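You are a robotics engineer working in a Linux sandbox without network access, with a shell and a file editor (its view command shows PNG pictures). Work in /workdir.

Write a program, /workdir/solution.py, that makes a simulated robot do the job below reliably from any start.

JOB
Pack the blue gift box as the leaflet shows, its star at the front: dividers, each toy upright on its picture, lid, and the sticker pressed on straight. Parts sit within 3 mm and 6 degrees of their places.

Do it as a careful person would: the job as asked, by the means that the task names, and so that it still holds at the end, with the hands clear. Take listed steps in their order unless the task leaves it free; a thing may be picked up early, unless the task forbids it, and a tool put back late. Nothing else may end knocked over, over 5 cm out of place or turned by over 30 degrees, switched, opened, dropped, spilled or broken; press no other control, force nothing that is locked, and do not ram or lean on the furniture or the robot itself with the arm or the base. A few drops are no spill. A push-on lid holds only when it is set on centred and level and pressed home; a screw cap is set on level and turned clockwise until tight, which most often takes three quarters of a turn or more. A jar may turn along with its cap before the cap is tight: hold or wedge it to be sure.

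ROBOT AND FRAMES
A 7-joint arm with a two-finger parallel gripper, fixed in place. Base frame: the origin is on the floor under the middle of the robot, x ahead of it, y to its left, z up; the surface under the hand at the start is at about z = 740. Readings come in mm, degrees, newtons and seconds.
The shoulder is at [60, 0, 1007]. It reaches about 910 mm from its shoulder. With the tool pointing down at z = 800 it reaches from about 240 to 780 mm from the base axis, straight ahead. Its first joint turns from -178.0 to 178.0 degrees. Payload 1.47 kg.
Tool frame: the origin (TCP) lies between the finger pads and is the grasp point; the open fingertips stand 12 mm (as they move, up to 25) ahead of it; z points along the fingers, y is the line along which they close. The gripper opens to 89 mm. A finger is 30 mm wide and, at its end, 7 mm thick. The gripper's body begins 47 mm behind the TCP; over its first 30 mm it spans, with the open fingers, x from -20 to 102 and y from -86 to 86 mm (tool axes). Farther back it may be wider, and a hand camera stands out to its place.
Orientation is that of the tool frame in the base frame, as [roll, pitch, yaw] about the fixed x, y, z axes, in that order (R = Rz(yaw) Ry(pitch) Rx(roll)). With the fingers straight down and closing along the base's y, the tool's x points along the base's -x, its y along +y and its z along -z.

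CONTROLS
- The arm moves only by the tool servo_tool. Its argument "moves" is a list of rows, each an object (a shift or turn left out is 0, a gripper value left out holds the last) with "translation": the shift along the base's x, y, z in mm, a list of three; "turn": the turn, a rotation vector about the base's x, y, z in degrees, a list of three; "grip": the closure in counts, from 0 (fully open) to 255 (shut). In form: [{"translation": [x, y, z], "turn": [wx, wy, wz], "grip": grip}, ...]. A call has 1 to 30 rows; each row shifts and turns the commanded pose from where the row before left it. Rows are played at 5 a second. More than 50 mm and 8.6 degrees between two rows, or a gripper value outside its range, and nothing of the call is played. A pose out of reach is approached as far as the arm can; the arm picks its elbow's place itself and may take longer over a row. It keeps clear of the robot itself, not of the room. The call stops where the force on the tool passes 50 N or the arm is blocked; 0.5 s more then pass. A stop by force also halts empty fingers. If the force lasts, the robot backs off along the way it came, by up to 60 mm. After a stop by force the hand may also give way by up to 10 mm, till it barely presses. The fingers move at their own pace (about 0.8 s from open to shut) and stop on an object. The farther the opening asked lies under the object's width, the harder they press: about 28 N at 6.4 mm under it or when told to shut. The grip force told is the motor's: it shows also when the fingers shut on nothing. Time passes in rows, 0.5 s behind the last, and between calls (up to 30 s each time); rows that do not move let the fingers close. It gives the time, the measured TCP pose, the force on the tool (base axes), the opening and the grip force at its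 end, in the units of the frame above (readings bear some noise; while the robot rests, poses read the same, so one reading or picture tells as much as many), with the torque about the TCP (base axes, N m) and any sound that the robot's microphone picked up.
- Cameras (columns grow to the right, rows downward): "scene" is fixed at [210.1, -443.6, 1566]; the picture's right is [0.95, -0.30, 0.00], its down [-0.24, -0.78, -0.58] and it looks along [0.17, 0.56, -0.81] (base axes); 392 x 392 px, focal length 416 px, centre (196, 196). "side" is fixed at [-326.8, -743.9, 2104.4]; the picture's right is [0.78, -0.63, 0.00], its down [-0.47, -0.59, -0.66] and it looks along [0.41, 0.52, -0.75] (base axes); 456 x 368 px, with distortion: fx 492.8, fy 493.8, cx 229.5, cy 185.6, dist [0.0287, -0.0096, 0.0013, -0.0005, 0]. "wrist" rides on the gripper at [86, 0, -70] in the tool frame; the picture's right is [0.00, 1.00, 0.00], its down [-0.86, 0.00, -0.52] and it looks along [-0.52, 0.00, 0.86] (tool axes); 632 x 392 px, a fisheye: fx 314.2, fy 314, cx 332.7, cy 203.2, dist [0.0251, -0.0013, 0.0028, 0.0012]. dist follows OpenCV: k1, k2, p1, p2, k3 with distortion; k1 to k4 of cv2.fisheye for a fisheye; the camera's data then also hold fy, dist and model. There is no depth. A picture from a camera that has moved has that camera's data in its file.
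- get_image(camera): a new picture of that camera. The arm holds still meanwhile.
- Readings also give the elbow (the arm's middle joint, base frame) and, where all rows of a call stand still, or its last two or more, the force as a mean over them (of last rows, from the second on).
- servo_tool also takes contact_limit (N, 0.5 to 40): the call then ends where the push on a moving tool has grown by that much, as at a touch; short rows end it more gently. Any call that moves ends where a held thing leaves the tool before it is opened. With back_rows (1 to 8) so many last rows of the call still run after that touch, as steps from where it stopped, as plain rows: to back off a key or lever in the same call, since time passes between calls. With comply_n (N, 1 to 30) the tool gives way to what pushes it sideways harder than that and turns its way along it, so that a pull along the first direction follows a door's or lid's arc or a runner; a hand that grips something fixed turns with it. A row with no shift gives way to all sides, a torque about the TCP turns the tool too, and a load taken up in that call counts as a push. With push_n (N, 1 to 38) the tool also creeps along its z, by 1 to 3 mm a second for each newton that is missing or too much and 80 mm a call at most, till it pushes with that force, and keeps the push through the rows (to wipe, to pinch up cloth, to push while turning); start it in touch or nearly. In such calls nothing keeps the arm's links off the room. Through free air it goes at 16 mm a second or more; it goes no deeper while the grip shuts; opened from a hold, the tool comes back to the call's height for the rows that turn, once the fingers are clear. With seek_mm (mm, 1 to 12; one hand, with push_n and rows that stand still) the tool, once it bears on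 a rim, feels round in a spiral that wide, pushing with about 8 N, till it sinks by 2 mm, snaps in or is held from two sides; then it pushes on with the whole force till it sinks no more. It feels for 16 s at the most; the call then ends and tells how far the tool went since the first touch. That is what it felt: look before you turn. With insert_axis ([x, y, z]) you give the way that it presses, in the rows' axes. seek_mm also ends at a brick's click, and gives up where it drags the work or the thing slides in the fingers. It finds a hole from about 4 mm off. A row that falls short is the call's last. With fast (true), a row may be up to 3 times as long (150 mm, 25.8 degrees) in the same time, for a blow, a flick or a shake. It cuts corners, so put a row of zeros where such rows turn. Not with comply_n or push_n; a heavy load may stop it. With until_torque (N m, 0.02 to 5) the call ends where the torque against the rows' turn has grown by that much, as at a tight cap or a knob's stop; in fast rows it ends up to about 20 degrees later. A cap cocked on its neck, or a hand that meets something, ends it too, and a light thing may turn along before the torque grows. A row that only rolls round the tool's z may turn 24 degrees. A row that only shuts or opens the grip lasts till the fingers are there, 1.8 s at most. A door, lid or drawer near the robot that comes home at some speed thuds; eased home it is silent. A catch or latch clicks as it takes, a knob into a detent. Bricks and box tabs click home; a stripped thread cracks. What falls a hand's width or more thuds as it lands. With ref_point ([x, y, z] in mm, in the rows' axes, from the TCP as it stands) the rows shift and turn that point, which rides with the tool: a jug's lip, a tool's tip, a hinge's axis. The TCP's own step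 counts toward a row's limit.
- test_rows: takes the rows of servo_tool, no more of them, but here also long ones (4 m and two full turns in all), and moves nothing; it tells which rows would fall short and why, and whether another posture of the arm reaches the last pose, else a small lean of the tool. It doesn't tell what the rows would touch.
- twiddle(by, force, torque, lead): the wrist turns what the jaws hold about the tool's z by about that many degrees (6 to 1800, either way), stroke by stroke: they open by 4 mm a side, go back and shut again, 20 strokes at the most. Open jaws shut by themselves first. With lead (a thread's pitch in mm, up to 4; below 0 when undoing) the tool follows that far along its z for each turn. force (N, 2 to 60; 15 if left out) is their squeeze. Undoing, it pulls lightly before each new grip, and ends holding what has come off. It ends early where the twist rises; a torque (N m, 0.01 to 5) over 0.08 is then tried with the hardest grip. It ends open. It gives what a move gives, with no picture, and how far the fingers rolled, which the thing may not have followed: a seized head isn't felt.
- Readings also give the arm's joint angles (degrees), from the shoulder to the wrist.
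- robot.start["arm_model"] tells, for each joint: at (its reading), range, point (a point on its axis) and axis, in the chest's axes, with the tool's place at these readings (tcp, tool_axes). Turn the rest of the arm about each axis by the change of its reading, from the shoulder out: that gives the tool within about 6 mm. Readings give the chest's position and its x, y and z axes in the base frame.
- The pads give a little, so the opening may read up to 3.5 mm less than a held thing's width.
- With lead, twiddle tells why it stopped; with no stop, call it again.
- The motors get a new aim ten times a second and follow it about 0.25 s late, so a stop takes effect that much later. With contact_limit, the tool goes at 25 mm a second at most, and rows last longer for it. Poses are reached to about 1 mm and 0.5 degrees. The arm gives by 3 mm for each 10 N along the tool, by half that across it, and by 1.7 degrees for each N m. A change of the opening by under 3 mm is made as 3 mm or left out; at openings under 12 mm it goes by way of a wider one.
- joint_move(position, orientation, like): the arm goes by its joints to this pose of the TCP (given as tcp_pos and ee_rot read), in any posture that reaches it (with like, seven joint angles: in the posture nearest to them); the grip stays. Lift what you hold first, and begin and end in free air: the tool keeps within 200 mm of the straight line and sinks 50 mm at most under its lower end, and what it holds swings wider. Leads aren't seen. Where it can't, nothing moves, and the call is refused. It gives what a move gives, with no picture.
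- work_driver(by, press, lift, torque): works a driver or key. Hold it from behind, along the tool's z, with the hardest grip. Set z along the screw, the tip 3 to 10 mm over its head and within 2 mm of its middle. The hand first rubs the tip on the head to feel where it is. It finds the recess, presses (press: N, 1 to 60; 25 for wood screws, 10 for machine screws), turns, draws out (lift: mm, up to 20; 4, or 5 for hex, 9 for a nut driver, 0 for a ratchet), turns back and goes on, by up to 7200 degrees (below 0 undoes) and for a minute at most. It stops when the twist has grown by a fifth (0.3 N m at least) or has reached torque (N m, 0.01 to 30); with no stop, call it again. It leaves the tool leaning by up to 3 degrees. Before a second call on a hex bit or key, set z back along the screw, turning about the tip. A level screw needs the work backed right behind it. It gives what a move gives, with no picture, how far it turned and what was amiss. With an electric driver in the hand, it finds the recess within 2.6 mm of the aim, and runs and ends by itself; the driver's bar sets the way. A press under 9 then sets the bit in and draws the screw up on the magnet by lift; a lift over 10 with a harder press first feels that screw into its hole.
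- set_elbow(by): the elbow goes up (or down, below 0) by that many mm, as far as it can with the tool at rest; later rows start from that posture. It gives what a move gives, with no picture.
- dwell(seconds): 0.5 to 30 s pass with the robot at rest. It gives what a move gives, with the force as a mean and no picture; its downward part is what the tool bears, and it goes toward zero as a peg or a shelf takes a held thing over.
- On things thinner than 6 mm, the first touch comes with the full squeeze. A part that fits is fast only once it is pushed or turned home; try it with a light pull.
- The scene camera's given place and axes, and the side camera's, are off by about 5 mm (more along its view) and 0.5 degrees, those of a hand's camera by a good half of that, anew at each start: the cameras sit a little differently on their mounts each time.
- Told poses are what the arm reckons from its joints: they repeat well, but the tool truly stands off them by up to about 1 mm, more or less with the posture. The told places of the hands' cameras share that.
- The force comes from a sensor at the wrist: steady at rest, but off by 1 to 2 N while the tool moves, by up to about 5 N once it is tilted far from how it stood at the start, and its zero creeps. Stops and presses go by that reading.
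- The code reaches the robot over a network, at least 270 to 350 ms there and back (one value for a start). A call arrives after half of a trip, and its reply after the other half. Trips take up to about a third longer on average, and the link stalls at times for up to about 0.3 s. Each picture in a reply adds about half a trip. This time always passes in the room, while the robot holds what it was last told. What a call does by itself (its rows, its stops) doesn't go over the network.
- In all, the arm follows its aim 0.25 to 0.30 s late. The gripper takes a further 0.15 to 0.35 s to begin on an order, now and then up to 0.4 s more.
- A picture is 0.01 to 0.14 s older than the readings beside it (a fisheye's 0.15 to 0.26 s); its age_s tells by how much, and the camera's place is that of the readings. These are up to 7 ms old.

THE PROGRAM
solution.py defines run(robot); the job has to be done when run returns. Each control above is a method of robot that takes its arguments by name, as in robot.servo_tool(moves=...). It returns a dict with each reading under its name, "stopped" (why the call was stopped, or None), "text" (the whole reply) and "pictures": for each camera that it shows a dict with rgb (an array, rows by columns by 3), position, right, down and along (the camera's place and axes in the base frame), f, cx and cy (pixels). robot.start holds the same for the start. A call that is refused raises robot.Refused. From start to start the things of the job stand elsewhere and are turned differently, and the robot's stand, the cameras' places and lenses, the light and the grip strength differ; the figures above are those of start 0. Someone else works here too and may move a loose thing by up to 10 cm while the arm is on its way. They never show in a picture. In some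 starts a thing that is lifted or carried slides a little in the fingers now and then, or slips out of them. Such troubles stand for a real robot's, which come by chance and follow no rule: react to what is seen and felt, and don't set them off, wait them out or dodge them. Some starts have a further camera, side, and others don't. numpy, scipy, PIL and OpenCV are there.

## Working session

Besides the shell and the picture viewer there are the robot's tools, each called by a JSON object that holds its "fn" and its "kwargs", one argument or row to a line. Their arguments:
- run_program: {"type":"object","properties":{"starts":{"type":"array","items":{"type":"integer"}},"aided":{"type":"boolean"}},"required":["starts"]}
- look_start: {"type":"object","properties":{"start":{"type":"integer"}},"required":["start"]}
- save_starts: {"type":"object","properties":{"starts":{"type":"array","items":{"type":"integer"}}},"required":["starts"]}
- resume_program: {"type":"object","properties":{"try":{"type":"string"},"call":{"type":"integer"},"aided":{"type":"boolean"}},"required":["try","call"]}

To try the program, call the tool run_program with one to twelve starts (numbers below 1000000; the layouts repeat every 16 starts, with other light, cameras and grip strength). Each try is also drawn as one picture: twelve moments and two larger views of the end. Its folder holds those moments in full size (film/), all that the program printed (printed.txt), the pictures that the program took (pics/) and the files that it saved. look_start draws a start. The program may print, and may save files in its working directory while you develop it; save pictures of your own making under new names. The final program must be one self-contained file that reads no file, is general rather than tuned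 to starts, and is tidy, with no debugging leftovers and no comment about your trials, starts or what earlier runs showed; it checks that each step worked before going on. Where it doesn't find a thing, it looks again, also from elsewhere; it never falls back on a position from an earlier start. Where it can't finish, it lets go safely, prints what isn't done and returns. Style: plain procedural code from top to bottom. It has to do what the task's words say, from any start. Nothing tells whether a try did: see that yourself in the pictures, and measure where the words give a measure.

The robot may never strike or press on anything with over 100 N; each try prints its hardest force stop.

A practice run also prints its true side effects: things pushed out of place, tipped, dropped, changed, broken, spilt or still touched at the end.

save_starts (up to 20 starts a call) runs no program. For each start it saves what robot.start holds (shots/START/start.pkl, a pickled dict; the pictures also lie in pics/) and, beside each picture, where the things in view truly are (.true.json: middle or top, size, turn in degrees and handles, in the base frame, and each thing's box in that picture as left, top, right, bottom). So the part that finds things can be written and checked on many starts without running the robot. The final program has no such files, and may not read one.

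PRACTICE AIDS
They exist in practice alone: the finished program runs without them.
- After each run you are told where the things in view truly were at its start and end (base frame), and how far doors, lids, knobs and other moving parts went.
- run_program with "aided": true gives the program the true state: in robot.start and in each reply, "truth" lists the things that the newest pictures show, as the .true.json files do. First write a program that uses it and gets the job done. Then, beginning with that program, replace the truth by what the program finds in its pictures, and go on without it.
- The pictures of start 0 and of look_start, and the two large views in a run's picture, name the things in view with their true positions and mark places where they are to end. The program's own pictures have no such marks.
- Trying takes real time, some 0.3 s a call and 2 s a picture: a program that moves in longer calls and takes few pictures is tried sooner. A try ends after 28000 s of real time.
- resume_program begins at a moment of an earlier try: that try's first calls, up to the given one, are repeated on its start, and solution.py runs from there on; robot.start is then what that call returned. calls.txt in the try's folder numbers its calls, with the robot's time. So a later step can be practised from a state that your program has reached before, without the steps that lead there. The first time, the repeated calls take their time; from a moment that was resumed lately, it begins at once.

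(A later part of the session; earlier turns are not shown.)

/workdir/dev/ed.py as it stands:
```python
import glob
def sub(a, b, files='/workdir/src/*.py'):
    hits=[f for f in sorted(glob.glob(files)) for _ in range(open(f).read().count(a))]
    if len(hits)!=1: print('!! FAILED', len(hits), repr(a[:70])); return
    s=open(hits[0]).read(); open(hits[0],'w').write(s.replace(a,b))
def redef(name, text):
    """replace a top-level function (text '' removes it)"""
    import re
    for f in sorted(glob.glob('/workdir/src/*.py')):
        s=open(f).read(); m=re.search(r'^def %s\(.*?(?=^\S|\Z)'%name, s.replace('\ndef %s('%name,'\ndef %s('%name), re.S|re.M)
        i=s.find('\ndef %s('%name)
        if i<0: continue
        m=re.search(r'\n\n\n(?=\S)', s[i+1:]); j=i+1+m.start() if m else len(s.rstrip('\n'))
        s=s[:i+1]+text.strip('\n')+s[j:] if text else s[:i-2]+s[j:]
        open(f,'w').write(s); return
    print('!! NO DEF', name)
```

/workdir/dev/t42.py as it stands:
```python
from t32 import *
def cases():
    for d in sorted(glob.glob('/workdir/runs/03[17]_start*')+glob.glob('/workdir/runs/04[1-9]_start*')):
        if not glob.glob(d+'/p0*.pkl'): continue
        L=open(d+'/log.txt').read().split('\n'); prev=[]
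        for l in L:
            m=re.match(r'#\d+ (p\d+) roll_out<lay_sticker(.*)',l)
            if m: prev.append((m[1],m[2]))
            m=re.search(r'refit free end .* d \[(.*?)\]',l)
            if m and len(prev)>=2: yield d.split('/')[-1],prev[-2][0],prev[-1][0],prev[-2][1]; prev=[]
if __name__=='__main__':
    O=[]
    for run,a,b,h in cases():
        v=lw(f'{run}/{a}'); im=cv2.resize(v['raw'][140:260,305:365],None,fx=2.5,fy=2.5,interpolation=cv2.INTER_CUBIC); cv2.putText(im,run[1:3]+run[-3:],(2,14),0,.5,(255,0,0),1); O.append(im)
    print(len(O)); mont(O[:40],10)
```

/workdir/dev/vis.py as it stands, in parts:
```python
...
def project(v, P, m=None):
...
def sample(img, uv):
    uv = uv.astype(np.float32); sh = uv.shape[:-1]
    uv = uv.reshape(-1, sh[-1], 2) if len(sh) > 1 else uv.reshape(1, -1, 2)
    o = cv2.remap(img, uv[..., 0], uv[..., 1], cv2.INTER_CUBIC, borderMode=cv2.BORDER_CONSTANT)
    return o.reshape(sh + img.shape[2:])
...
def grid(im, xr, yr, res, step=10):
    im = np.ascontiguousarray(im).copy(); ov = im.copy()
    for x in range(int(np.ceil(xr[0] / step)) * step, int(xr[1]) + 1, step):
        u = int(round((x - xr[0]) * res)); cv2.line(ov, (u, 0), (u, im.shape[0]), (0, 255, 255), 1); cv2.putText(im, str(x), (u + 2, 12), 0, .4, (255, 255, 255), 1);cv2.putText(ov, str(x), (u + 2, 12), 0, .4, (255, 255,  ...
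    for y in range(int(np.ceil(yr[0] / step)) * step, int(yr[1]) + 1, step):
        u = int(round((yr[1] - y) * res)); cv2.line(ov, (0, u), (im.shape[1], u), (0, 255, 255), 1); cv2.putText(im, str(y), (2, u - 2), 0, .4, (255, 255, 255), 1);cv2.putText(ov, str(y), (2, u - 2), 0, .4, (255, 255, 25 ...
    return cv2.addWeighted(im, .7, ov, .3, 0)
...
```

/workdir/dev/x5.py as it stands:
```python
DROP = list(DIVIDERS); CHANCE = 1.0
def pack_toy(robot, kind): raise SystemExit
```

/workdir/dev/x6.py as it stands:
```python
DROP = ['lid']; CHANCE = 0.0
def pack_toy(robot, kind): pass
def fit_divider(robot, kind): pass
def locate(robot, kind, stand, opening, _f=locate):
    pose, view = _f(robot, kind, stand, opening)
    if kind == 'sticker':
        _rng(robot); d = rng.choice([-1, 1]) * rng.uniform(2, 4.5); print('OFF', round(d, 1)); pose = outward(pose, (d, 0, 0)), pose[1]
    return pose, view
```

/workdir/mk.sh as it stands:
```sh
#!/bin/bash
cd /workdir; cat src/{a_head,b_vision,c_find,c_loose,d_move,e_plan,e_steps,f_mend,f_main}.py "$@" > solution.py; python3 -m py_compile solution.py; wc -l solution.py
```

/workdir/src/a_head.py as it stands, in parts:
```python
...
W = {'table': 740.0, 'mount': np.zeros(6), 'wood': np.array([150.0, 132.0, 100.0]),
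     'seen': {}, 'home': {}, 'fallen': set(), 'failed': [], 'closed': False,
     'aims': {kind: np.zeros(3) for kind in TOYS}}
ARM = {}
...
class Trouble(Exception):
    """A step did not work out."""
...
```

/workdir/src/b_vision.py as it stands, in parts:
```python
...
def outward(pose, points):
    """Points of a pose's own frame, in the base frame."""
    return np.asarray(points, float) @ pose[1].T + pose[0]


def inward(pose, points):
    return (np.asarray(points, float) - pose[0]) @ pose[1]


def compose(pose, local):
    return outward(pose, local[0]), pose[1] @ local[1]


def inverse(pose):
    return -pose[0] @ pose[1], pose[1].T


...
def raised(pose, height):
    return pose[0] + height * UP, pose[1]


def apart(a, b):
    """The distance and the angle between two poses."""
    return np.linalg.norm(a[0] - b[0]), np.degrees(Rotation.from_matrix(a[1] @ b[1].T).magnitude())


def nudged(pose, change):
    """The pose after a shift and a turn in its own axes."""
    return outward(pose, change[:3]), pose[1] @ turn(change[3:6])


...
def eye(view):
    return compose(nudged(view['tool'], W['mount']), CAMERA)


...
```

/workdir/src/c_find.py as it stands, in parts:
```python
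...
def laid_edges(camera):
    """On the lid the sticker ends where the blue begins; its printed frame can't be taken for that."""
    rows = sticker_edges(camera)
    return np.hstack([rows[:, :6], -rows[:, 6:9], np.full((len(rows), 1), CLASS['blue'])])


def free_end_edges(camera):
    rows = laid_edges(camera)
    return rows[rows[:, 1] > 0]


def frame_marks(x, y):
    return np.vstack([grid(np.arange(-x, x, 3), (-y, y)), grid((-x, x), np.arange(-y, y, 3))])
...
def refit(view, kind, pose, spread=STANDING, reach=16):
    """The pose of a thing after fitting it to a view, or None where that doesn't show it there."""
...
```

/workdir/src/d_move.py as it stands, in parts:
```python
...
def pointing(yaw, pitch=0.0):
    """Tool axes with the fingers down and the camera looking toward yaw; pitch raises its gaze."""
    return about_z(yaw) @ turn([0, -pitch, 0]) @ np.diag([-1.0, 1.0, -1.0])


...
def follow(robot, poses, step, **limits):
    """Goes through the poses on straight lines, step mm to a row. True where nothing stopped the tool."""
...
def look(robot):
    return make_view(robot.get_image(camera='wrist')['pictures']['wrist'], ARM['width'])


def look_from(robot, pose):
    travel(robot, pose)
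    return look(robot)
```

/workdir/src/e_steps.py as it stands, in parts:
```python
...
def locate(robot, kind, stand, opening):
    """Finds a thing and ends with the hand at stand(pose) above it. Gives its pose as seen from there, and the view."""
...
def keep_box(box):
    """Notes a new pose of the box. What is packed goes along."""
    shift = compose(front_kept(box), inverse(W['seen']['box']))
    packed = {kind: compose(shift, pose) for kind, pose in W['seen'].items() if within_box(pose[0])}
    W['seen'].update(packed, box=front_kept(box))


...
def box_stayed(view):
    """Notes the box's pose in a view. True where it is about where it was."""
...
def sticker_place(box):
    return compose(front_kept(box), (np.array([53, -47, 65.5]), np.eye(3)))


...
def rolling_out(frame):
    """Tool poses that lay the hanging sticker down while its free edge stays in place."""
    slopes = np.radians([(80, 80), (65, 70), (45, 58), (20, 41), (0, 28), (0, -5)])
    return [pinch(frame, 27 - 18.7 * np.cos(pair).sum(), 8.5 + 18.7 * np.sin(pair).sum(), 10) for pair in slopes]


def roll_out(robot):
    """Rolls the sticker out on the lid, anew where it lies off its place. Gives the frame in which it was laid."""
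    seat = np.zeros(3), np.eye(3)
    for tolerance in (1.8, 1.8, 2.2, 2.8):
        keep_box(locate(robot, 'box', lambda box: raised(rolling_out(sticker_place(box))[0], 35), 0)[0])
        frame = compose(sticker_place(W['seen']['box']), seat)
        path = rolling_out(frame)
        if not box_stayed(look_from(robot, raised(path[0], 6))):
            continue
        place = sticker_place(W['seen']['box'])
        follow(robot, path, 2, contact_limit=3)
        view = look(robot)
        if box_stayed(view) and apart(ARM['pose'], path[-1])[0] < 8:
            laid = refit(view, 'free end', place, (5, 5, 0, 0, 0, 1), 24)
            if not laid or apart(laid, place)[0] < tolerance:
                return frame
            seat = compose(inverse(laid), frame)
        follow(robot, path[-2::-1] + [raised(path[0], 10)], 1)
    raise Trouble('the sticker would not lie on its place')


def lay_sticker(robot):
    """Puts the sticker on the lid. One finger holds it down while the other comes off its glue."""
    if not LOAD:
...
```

View /workdir/v/t.png

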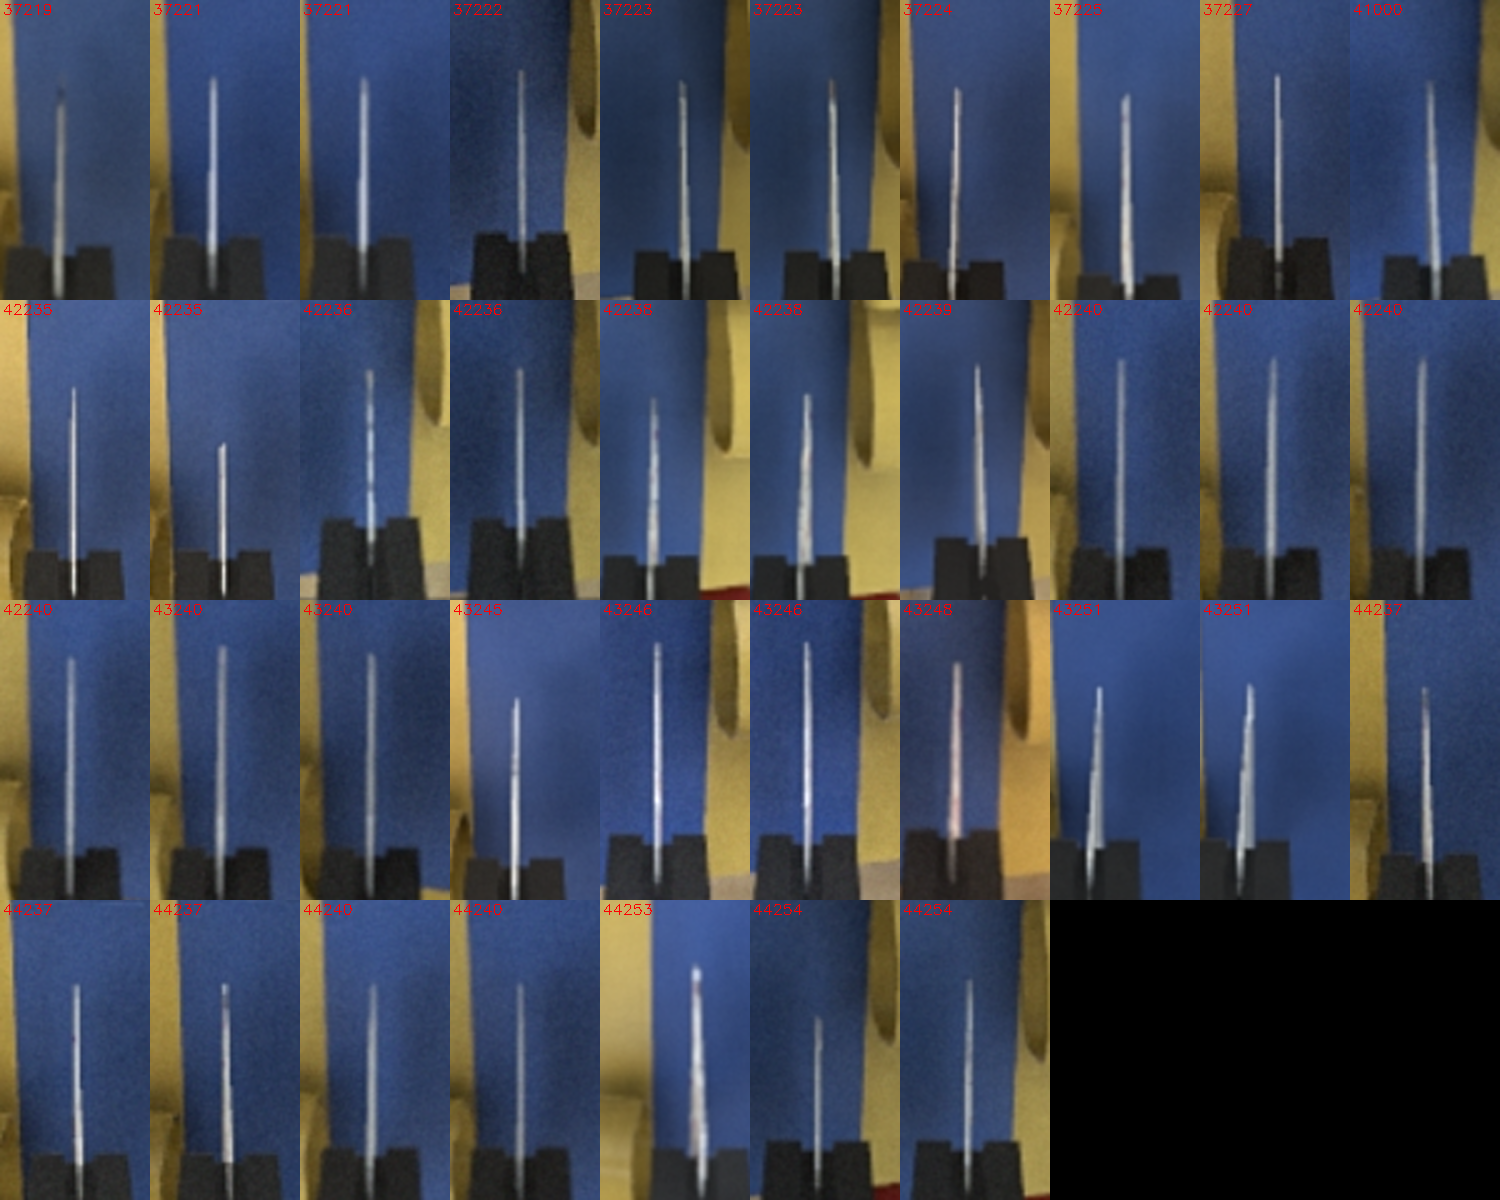

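```bash
cd /workdir/dev; cat > t43.py <<'E'
from t42 import *
def hanging_offset(view):
    xs = np.arange(8, 34, 0.2)
    spots = grid(xs, np.arange(-12, 12, 0.25), (62,)).reshape(len(xs), -1, 3)
    light = np.log(sample(view['rgb'], project(view, outward(nudged(view['tool'], W['mount']*0), spots))).min(-1) + 10)
    ridge = (light[:, 6:-6] - np.maximum(light[:, :-12], light[:, 12:])).max(1)
    return xs[np.argmax(ridge < 0.4 * np.median(ridge[:30]))] - 22, np.median(ridge[:30]), ridge[-10:].max()
E_=[]
for run,a,b,h in cases():
    v=lw(f'{run}/{a}'); box=refit(v,'box',W['seen']['box']); o=hanging_offset(v); place=sticker_place(box)
    u=lw(f'{run}/{b}'); laid=refit(u,'free end',place,(5,5,0,0,0,1),24)
    if laid is None: print(run,'none'); continue
    x=inward(v['tool'],laid[0])[0]; E_.append((o[0],x))
    print(run[-3:],f'meas {o[0]:.1f} laid {x:.1f} diff {o[0]-x:.1f} ridge {o[1]:.2f} bg {o[2]:.2f} y {inward(place,laid[0])[1]:.1f}',h[18:36], W['flip'])
E_=np.array(E_); d=E_[:,0]-E_[:,1]; print(np.median(d),d.std(),np.polyfit(*E_.T,1))
E
python3 t43.py
```

```text
219 meas -4.6 laid -0.4 diff -4.2 ridge 0.47 bg 0.21 y 1.6  [-2.   1.7 40.6]  180
221 meas 0.4 laid -3.1 diff 3.5 ridge 0.92 bg 0.29 y 0.3  [-1.3  0.3 40.2]  180
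221 meas 0.4 laid -2.4 diff 2.8 ridge 0.84 bg 0.29 y -0.0  [-1.6  0.9 40.9]  180
222 meas 3.8 laid 0.0 diff 3.8 ridge 0.72 bg 0.31 y 0.6  [-0.2 -0.5 41.5]  0
223 meas 1.2 laid -3.0 diff 4.2 ridge 0.93 bg 0.32 y 2.2  [-1.4 -0.9 41.4]  0
223 meas 1.2 laid -2.2 diff 3.4 ridge 0.98 bg 0.22 y 1.6  [-1.9 -1.7 41.4]  0
224 meas 1.8 laid -0.2 diff 2.0 ridge 0.91 bg 0.25 y 0.1  [-0.   0.8 38.6]  180
225 meas 2.6 laid -0.8 diff 3.4 ridge 0.90 bg 0.30 y 1.0  [-0.7  0.2 39. ]  180
227 meas 1.6 laid -1.0 diff 2.6 ridge 0.85 bg 0.26 y 1.4  [ 0.4  1.1 39. ]  180
000 meas 1.8 laid -1.1 diff 2.9 ridge 0.74 bg 0.24 y 0.6  [-1.8 -0.6 40.4]  0
235 meas 2.0 laid -1.5 diff 3.5 ridge 0.80 bg 0.20 y 1.8  [-3.5  1.3 41.5]  180
235 meas -10.0 laid -1.5 diff -8.5 ridge 0.69 bg 0.05 y 0.1  [-3.7  1.3 42. ]  180
236 meas 0.6 laid -3.5 diff 4.1 ridge 0.63 bg 0.31 y 1.3  [-4.2 -0.6 41.2]  0
236 meas -0.6 laid -4.4 diff 3.8 ridge 0.78 bg 0.27 y -0.3  [-3.8 -1.  41.9]  0
238 meas 0.2 laid -3.5 diff 3.7 ridge 0.68 bg 0.16 y 0.2  [-3.3 -0.  41. ]  0
238 meas 0.2 laid -3.3 diff 3.5 ridge 0.78 bg 0.25 y 2.4  [-2.5  0.2 41.6]  0
239 meas 5.4 laid 1.7 diff 3.7 ridge 0.74 bg 0.22 y -0.2  [ 1.6  1.  41.2]  0
240 meas 7.0 laid 3.4 diff 3.6 ridge 0.70 bg 0.29 y 0.3  [ 4.2  0.8 39. ]  180
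240 meas 7.2 laid 3.4 diff 3.8 ridge 0.77 bg 0.06 y -0.3  [ 4.  -0.2 39.4]  180
240 meas 7.2 laid 3.7 diff 3.5 ridge 0.80 bg 0.08 y -0.8  [ 3.7  1.  40.6]  180
240 meas 7.4 laid 2.7 diff 4.7 ridge 0.76 bg 0.24 y 1.7  [ 4.3  1.2 41.3]  180
240 meas 9.4 laid 6.3 diff 3.1 ridge 0.68 bg 0.27 y 1.1  [ 5.2 -0.2 40.6]  180
240 meas 7.8 laid 5.5 diff 2.3 ridge 0.74 bg 0.24 y -0.3  [ 6.3  0.5 42.6]  180
245 meas 0.6 laid -1.8 diff 2.4 ridge 0.74 bg 0.20 y -0.7  [-2.9  0.9 40.4]  180
246 meas 8.2 laid 4.7 diff 3.5 ridge 1.01 bg 0.42 y -0.7  [ 3.2  0.6 42.8]  0
246 meas 8.4 laid 4.7 diff 3.7 ridge 1.05 bg 0.41 y -0.4  [ 4.3 -0.  41.6]  0
248 meas 3.8 laid 0.3 diff 3.5 ridge 0.80 bg 0.26 y 0.1  [ 0.9 -0.7 41.2]  0
251 meas -0.2 laid -3.7 diff 3.5 ridge 0.69 bg 0.16 y 1.3  [-4.   0.5 41. ]  180
251 meas 0.4 laid -3.6 diff 4.0 ridge 0.73 bg 0.16 y 1.3  [-3.5 -0.5 42.5]  180
237 meas -2.2 laid -3.4 diff 1.2 ridge 0.99 bg 0.35 y 3.3  [-2.3 -0.2 41.5]  180
237 meas 1.6 laid -3.2 diff 4.8 ridge 0.94 bg 0.06 y -2.2  [-1.7 -0.5 42.1]  180
237 meas 1.8 laid -2.1 diff 3.9 ridge 1.01 bg 0.31 y 1.7  [-1.3 -0.7 42. ]  180
240 meas 1.6 laid -2.7 diff 4.3 ridge 0.67 bg 0.28 y 0.7  [-1.9  0.7 40.8]  180
240 meas 1.8 laid -1.3 diff 3.1 ridge 0.64 bg 0.27 y 0.7  [-2.2  0.7 41. ]  180
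253 meas 5.2 laid 2.7 diff 2.5 ridge 0.81 bg 0.20 y 1.7  [ 2.7  0.7 41.7]  180
254 meas -1.2 laid -3.2 diff 2.0 ridge 0.64 bg 0.36 y -0.1  [-4.4 -0.3 41. ]  0
254 meas -0.0 laid -3.6 diff 3.6 ridge 0.74 bg 0.33 y -0.3  [-3.7 -0.4 42.2]  0
3.496746712217449 2.383594377231047 [ 0.62 -1.97]
```

```bash
cd /workdir; python3 - <<'E'
import sys; sys.path.insert(0,'dev')
from ed import *
sub('''def roll_out(robot):''', '''def hanging_offset(view):
    """The hanging sticker shows edge-on as a light line. Its end tells how far aside in the fingers the sticker sits."""
    xs = np.arange(8, 36, 0.2)
    spots = outward(view['tool'], grid(xs, np.arange(-7, 7, 0.25), (62,))).reshape(len(xs), -1, 3)
    light = np.log(sample(view['rgb'], project(view, spots)).min(-1) + 10)
    line = (light[:, 6:-6] - np.maximum(light[:, :-12], light[:, 12:])).max(1)
    offset = xs[line >= 0.35 * np.median(line[:30])].max(initial=0) - 25.7
    return offset * (abs(offset) < 7.5)


def roll_out(robot):''')
redef('roll_out', '''
def roll_out(robot):
    """Rolls the sticker out on the lid, anew where it lies off its place. Gives the frame in which it was laid."""
    seat = None
    for tolerance in (2.4, 2.6, 2.8, 3.0):
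        keep_box(locate(robot, 'box', lambda box: raised(rolling_out(sticker_place(box))[0], 35), 0)[0])
        view = look_from(robot, raised(rolling_out(sticker_place(W['seen']['box']))[0], 6))
        if not box_stayed(view):
            continue
        place = sticker_place(W['seen']['box'])
        seat = seat or (-hanging_offset(view) * pointing(W['flip'])[:, 0], np.eye(3))
        frame = compose(place, seat)
        path = rolling_out(frame)
        follow(robot, [raised(path[0], 5)] + path, 2, contact_limit=3)
        view = look(robot)
        if box_stayed(view) and apart(ARM['pose'], path[-1])[0] < 8:
            laid = refit(view, 'free end', place, (5, 5, 0, 0, 0, 1), 24)
            if not laid or apart(laid, place)[0] < tolerance:
                return frame
            seat = compose(inverse(laid), frame)
        follow(robot, path[-2::-1] + [raised(path[0], 10)], 1)
    raise Trouble('the sticker would not lie on its place')
''')
sub("27 - 18.7", "26.8 - 18.7")
redef('free_end_edges', '''
def free_end_edges(camera):
    """The end of the sticker that lies on the lid first. It draws back a little when the rest is laid down."""
    rows = laid_edges(camera)
    return rows[rows[:, 1] > 0] + 0.7 * np.eye(10)[1]
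''')
E
cd dev; python3 - <<'E'
import re
s=open('t43.py').read(); s=s[:s.index('def hanging')]+s[s.index('E_=[]'):]
s=s.replace("o=hanging_offset(v)","o=(hanging_offset(v),0,0)").replace("    print(run[-3:],f'meas","    if abs(o[0]-x)>1.1: print(run[-3:],f'meas")
open('t43.py','w').write(s)
E
python3 t43.py
```

```text
221 meas -3.5 laid -2.4 diff -1.1 ridge 0.00 bg 0.00 y -0.7  [-1.6  0.9 40.9]  180
224 meas -2.1 laid -0.2 diff -1.9 ridge 0.00 bg 0.00 y -0.6  [-0.   0.8 38.6]  180
227 meas -2.3 laid -1.0 diff -1.3 ridge 0.00 bg 0.00 y 0.7  [ 0.4  1.1 39. ]  180
235 meas -0.0 laid -1.5 diff 1.5 ridge 0.00 bg 0.00 y -0.6  [-3.7  1.3 42. ]  180
238 meas -4.7 laid -3.5 diff -1.2 ridge 0.00 bg 0.00 y -0.5  [-3.3 -0.  41. ]  0
240 meas 3.9 laid 5.5 diff -1.6 ridge 0.00 bg 0.00 y -1.0  [ 6.3  0.5 42.6]  180
245 meas -3.3 laid -1.8 diff -1.5 ridge 0.00 bg 0.00 y -1.4  [-2.9  0.9 40.4]  180
237 meas -2.1 laid -3.2 diff 1.1 ridge 0.00 bg 0.00 y -2.9  [-1.7 -0.5 42.1]  180
253 meas 1.3 laid 2.7 diff -1.4 ridge 0.00 bg 0.00 y 1.0  [ 2.7  0.7 41.7]  180
254 meas -0.0 laid -3.2 diff 3.2 ridge 0.00 bg 0.00 y -0.8  [-4.4 -0.3 41. ]  0
-0.2265497239531742 0.9419261835544722 [0.98 0.2 ]
```

```bash
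cd /workdir; sed -i 's/max(initial=0) - 25.7/max(initial=0) - 25.5/' src/e_steps.py; ./mk.sh dev/drop.py dev/x6.py dev/dbg.py; du -sh runs; df -h /workdir | tail -1
```

```text
1973 solution.py
4.5G	runs
/dev/vda        252G  6.2G   76G   8% /
```

{"fn": "run_program", "kwargs": {
  "starts": [253,255,257],
  "aided": true
}}

```text
start 253: the program ran to its end; ended at 288 s after 138 calls; force stops 0; side effects: none; picture: runs/045_start253/film.png
truly, at the start (base frame, mm): toy gift box middle [286.0, 537.0, 771.0], turned 44.0 degrees; long divider middle [33.0, 543.0, 763.0], turned -43.0 degrees; short divider middle [10.0, 518.0, 763.0], turned -43.0 degrees; long divider middle [79.0, 593.0, 763.0], turned -43.0 degrees; short divider middle [56.0, 568.0, 763.0], turned -43.0 degrees; wooden skittle middle [358.0, 306.0, 766.0], turned -52.0 degrees; wooden tree middle [538.0, 307.0, 766.0], turned -19.0 degrees; wooden rocket middle [269.0, 336.0, 766.0], turned -1.0 degrees; wooden bell middle [470.0, 278.0, 766.0], turned -95.0 degrees; wooden lighthouse middle [222.0, 635.0, 766.0], turned 43.0 degrees; wooden toadstool middle [299.0, 216.0, 766.0], turned -40.0 degrees; wooden drum middle [95.0, 436.0, 763.0], turned -35.0 degrees; wooden cupcake middle [473.0, 182.0, 766.0], turned 99.0 degrees; wooden tower middle [383.0, 450.0, 766.0], turned -86.0 degrees; ribboned lid middle [112.0, 735.0, 762.0], turned -43.0 degrees; gift sticker middle [540.0, 411.0, 816.0], turned -30.0 degrees
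truly, at the end (base frame, mm): toy gift box middle [288.0, 542.0, 771.0], turned 44.0 degrees; long divider middle [33.0, 543.0, 763.0], turned -43.0 degrees; short divider middle [10.0, 518.0, 763.0], turned -43.0 degrees; long divider middle [79.0, 593.0, 763.0], turned -43.0 degrees; short divider middle [56.0, 568.0, 763.0], turned -43.0 degrees; wooden skittle middle [358.0, 306.0, 766.0], turned -52.0 degrees; wooden tree middle [538.0, 307.0, 766.0], turned -19.0 degrees; wooden rocket middle [269.0, 336.0, 766.0], turned -1.0 degrees; wooden bell middle [470.0, 278.0, 766.0], turned -95.0 degrees; wooden lighthouse middle [222.0, 635.0, 766.0], turned 43.0 degrees; wooden toadstool middle [299.0, 216.0, 766.0], turned -40.0 degrees; wooden drum middle [95.0, 436.0, 763.0], turned -35.0 degrees; wooden cupcake middle [473.0, 182.0, 766.0], turned 99.0 degrees; wooden tower middle [383.0, 450.0, 766.0], turned -86.0 degrees; ribboned lid middle [289.0, 542.0, 806.0], turned -135.0 degrees; gift sticker middle [361.0, 547.0, 805.0], turned 45.0 degrees
toys  table 740.1
OFF 2.9
sticker true [ 1.8 -0. ] 0 [805.0, 805.0] lid [784.0, 829.0] flip 180 lays [[2.0, -0.1], [2.5, 0.1], [2.4, -0.0]]
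The gift box is packed.
cpu 36 pics 23

start 255: the program ran to its end; ended at 294 s after 147 calls; force stops 0; side effects: none; picture: runs/045_start255/film.png
truly, at the start (base frame, mm): toy gift box middle [470.0, 237.0, 771.0], turned -91.0 degrees; long divider middle [286.0, 392.0, 763.0], turned -93.0 degrees; short divider middle [252.0, 394.0, 763.0], turned -93.0 degrees; long divider middle [353.0, 389.0, 763.0], turned -93.0 degrees; short divider middle [320.0, 391.0, 763.0], turned -93.0 degrees; wooden skittle middle [451.0, -122.0, 766.0], turned 89.0 degrees; wooden tree middle [355.0, 30.0, 766.0], turned 177.0 degrees; wooden rocket middle [334.0, 213.0, 766.0], turned 86.0 degrees; wooden bell middle [263.0, -64.0, 766.0], turned -13.0 degrees; wooden lighthouse middle [449.0, 76.0, 766.0], turned -87.0 degrees; wooden toadstool middle [376.0, -33.0, 766.0], turned -22.0 degrees; wooden drum middle [245.0, 182.0, 763.0], turned 122.0 degrees; wooden cupcake middle [361.0, -96.0, 766.0], turned -162.0 degrees; wooden tower middle [306.0, -147.0, 766.0], turned -11.0 degrees; ribboned lid middle [496.0, 473.0, 762.0], turned -99.0 degrees; gift sticker middle [537.0, -58.0, 816.0], turned -126.0 degrees
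truly, at the end (base frame, mm): toy gift box middle [470.0, 237.0, 771.0], turned -91.0 degrees; long divider middle [286.0, 392.0, 763.0], turned -93.0 degrees; short divider middle [252.0, 394.0, 763.0], turned -93.0 degrees; long divider middle [353.0, 389.0, 763.0], turned -93.0 degrees; short divider middle [320.0, 391.0, 763.0], turned -93.0 degrees; wooden skittle middle [451.0, -122.0, 766.0], turned 89.0 degrees; wooden tree middle [355.0, 30.0, 766.0], turned 177.0 degrees; wooden rocket middle [334.0, 213.0, 766.0], turned 86.0 degrees; wooden bell middle [263.0, -64.0, 766.0], turned -13.0 degrees; wooden lighthouse middle [449.0, 76.0, 766.0], turned -87.0 degrees; wooden toadstool middle [376.0, -33.0, 766.0], turned -22.0 degrees; wooden drum middle [245.0, 182.0, 763.0], turned 122.0 degrees; wooden cupcake middle [361.0, -96.0, 766.0], turned -162.0 degrees; wooden tower middle [306.0, -147.0, 766.0], turned -11.0 degrees; ribboned lid middle [470.0, 237.0, 806.0], turned -91.0 degrees; gift sticker middle [420.0, 185.0, 805.0], turned -91.0 degrees
toys  table 739.7
OFF -3.8
sticker true [-0. -2.] 0 [805.0, 806.0] lid [784.0, 829.0] flip 0 lays [[1.1, -0.9], [0.9, -1.4], [0.9, -1.4]]
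The gift box is packed.
cpu 36 pics 23

start 257: the program ran to its end; ended at 366 s after 185 calls; force stops 0; side effects: none; picture: runs/045_start257/film.png
truly, at the start (base frame, mm): toy gift box middle [442.0, 187.0, 771.0], turned -75.0 degrees; long divider middle [303.0, 417.0, 763.0], turned -95.0 degrees; short divider middle [269.0, 420.0, 763.0], turned -95.0 degrees; long divider middle [370.0, 411.0, 763.0], turned -95.0 degrees; short divider middle [337.0, 414.0, 763.0], turned -95.0 degrees; wooden skittle middle [379.0, -6.0, 766.0], turned 26.0 degrees; wooden tree middle [453.0, -229.0, 766.0], turned 25.0 degrees; wooden rocket middle [211.0, 285.0, 766.0], turned -143.0 degrees; wooden bell middle [296.0, 58.0, 766.0], turned -89.0 degrees; wooden lighthouse middle [284.0, 258.0, 766.0], turned 53.0 degrees; wooden toadstool middle [248.0, 174.0, 766.0], turned 85.0 degrees; wooden drum middle [302.0, -101.0, 763.0], turned -166.0 degrees; wooden cupcake middle [375.0, -146.0, 766.0], turned 30.0 degrees; wooden tower middle [519.0, 23.0, 766.0], turned -21.0 degrees; ribboned lid middle [496.0, 420.0, 762.0], turned -89.0 degrees; gift sticker middle [478.0, -115.0, 816.0], turned -75.0 degrees
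truly, at the end (base frame, mm): toy gift box middle [418.0, 125.0, 771.0], turned -74.0 degrees; long divider middle [303.0, 417.0, 763.0], turned -95.0 degrees; short divider middle [269.0, 420.0, 763.0], turned -95.0 degrees; long divider middle [370.0, 411.0, 763.0], turned -95.0 degrees; short divider middle [337.0, 414.0, 763.0], turned -95.0 degrees; wooden skittle middle [379.0, -6.0, 766.0], turned 26.0 degrees; wooden tree middle [453.0, -229.0, 766.0], turned 25.0 degrees; wooden rocket middle [211.0, 285.0, 766.0], turned -143.0 degrees; wooden bell middle [296.0, 58.0, 766.0], turned -89.0 degrees; wooden lighthouse middle [284.0, 258.0, 766.0], turned 53.0 degrees; wooden toadstool middle [248.0, 174.0, 766.0], turned 85.0 degrees; wooden drum middle [302.0, -101.0, 763.0], turned -166.0 degrees; wooden cupcake middle [375.0, -146.0, 766.0], turned 30.0 degrees; wooden tower middle [519.0, 23.0, 766.0], turned -21.0 degrees; ribboned lid middle [419.0, 125.0, 806.0], turned -74.0 degrees; gift sticker middle [388.0, 60.0, 805.0], turned -74.0 degrees
toys  table 739.9
OFF 4.4
sticker true [ 1.  -0.6] 0 [805.0, 806.0] lid [784.0, 829.0] flip 180 lays [[1.3, 0.2], [1.0, -0.5], [0.9, -0.6]]
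The gift box is packed.
cpu 36 pics 35
```

```bash
cd /workdir/dev; sed -i 's/    if abs(o\[0\]-x)>1.1: print/    if run[:3]=="045": print/; s/x=inward(v\[.tool.\],laid\[0\])\[0\]/x=inward(u["tool"],laid[0])[0]/' t43.py; python3 t43.py; grep -h "roll_out" ../runs/045_start253/log.txt | sed -E 's/ +/ /g' | cut -c1-140
```

```text
253 meas -4.5 laid -3.1 diff -1.4 ridge 0.00 bg 0.00 y -0.1  [-3.7 -0.6 38.3]  180
255 meas -2.9 laid -3.4 diff 0.5 ridge 0.00 bg 0.00 y -0.9  [-4.   0.2 41.5]  0
257 meas -4.9 laid -4.6 diff -0.3 ridge 0.00 bg 0.00 y 0.2  [-4.8 -0.3 40.3]  180
-0.32894609424795007 0.9677321878302133 [1.02 0.3 ]
#85 p018 locate<locate<roll_out HELD gift sticker [-4. -0.7 39. ] tilt 80 w 0.4
 #86 181s move<travel<roll_out [345.6, 553.4, 880.6] F [0.0, 0.1, -0.2] w 0.4 q [43, 33, 20, 88, -2, 56, 17]
#87 p019 roll_out<lay_sticker HELD gift sticker [-3.7 -0.6 38.3] tilt 80 w 0.4
 #88 188s roll_out<lay_sticker [369.3, 535.8, 847.5] F [0.2, -0.3, 0.2] w 0.4 q [41, 35, 19, 91, -2, 52, 14]
 #89 190s roll_out<lay_sticker [370.7, 534.8, 836.9] F [0.8, 0.1, -0.2] w 0.4 q [41, 36, 19, 91, -2, 51, 14]
#90 p020 roll_out<lay_sticker HELD gift sticker [ -3.6 -17.9 24.3] tilt 7 w 0.4
```

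```bash
cd /workdir; ./mk.sh; cp solution.py final_fallback2.py; rm -rf runs/0[0-2]*/p*.pkl 2>/dev/null; sed -i 's/CHANCE = 1.0/CHANCE = 0.6/' dev/x5.py; ./mk.sh dev/drop.py dev/x5.py dev/dbg.py
```

```text
1824 solution.py
1967 solution.py
```

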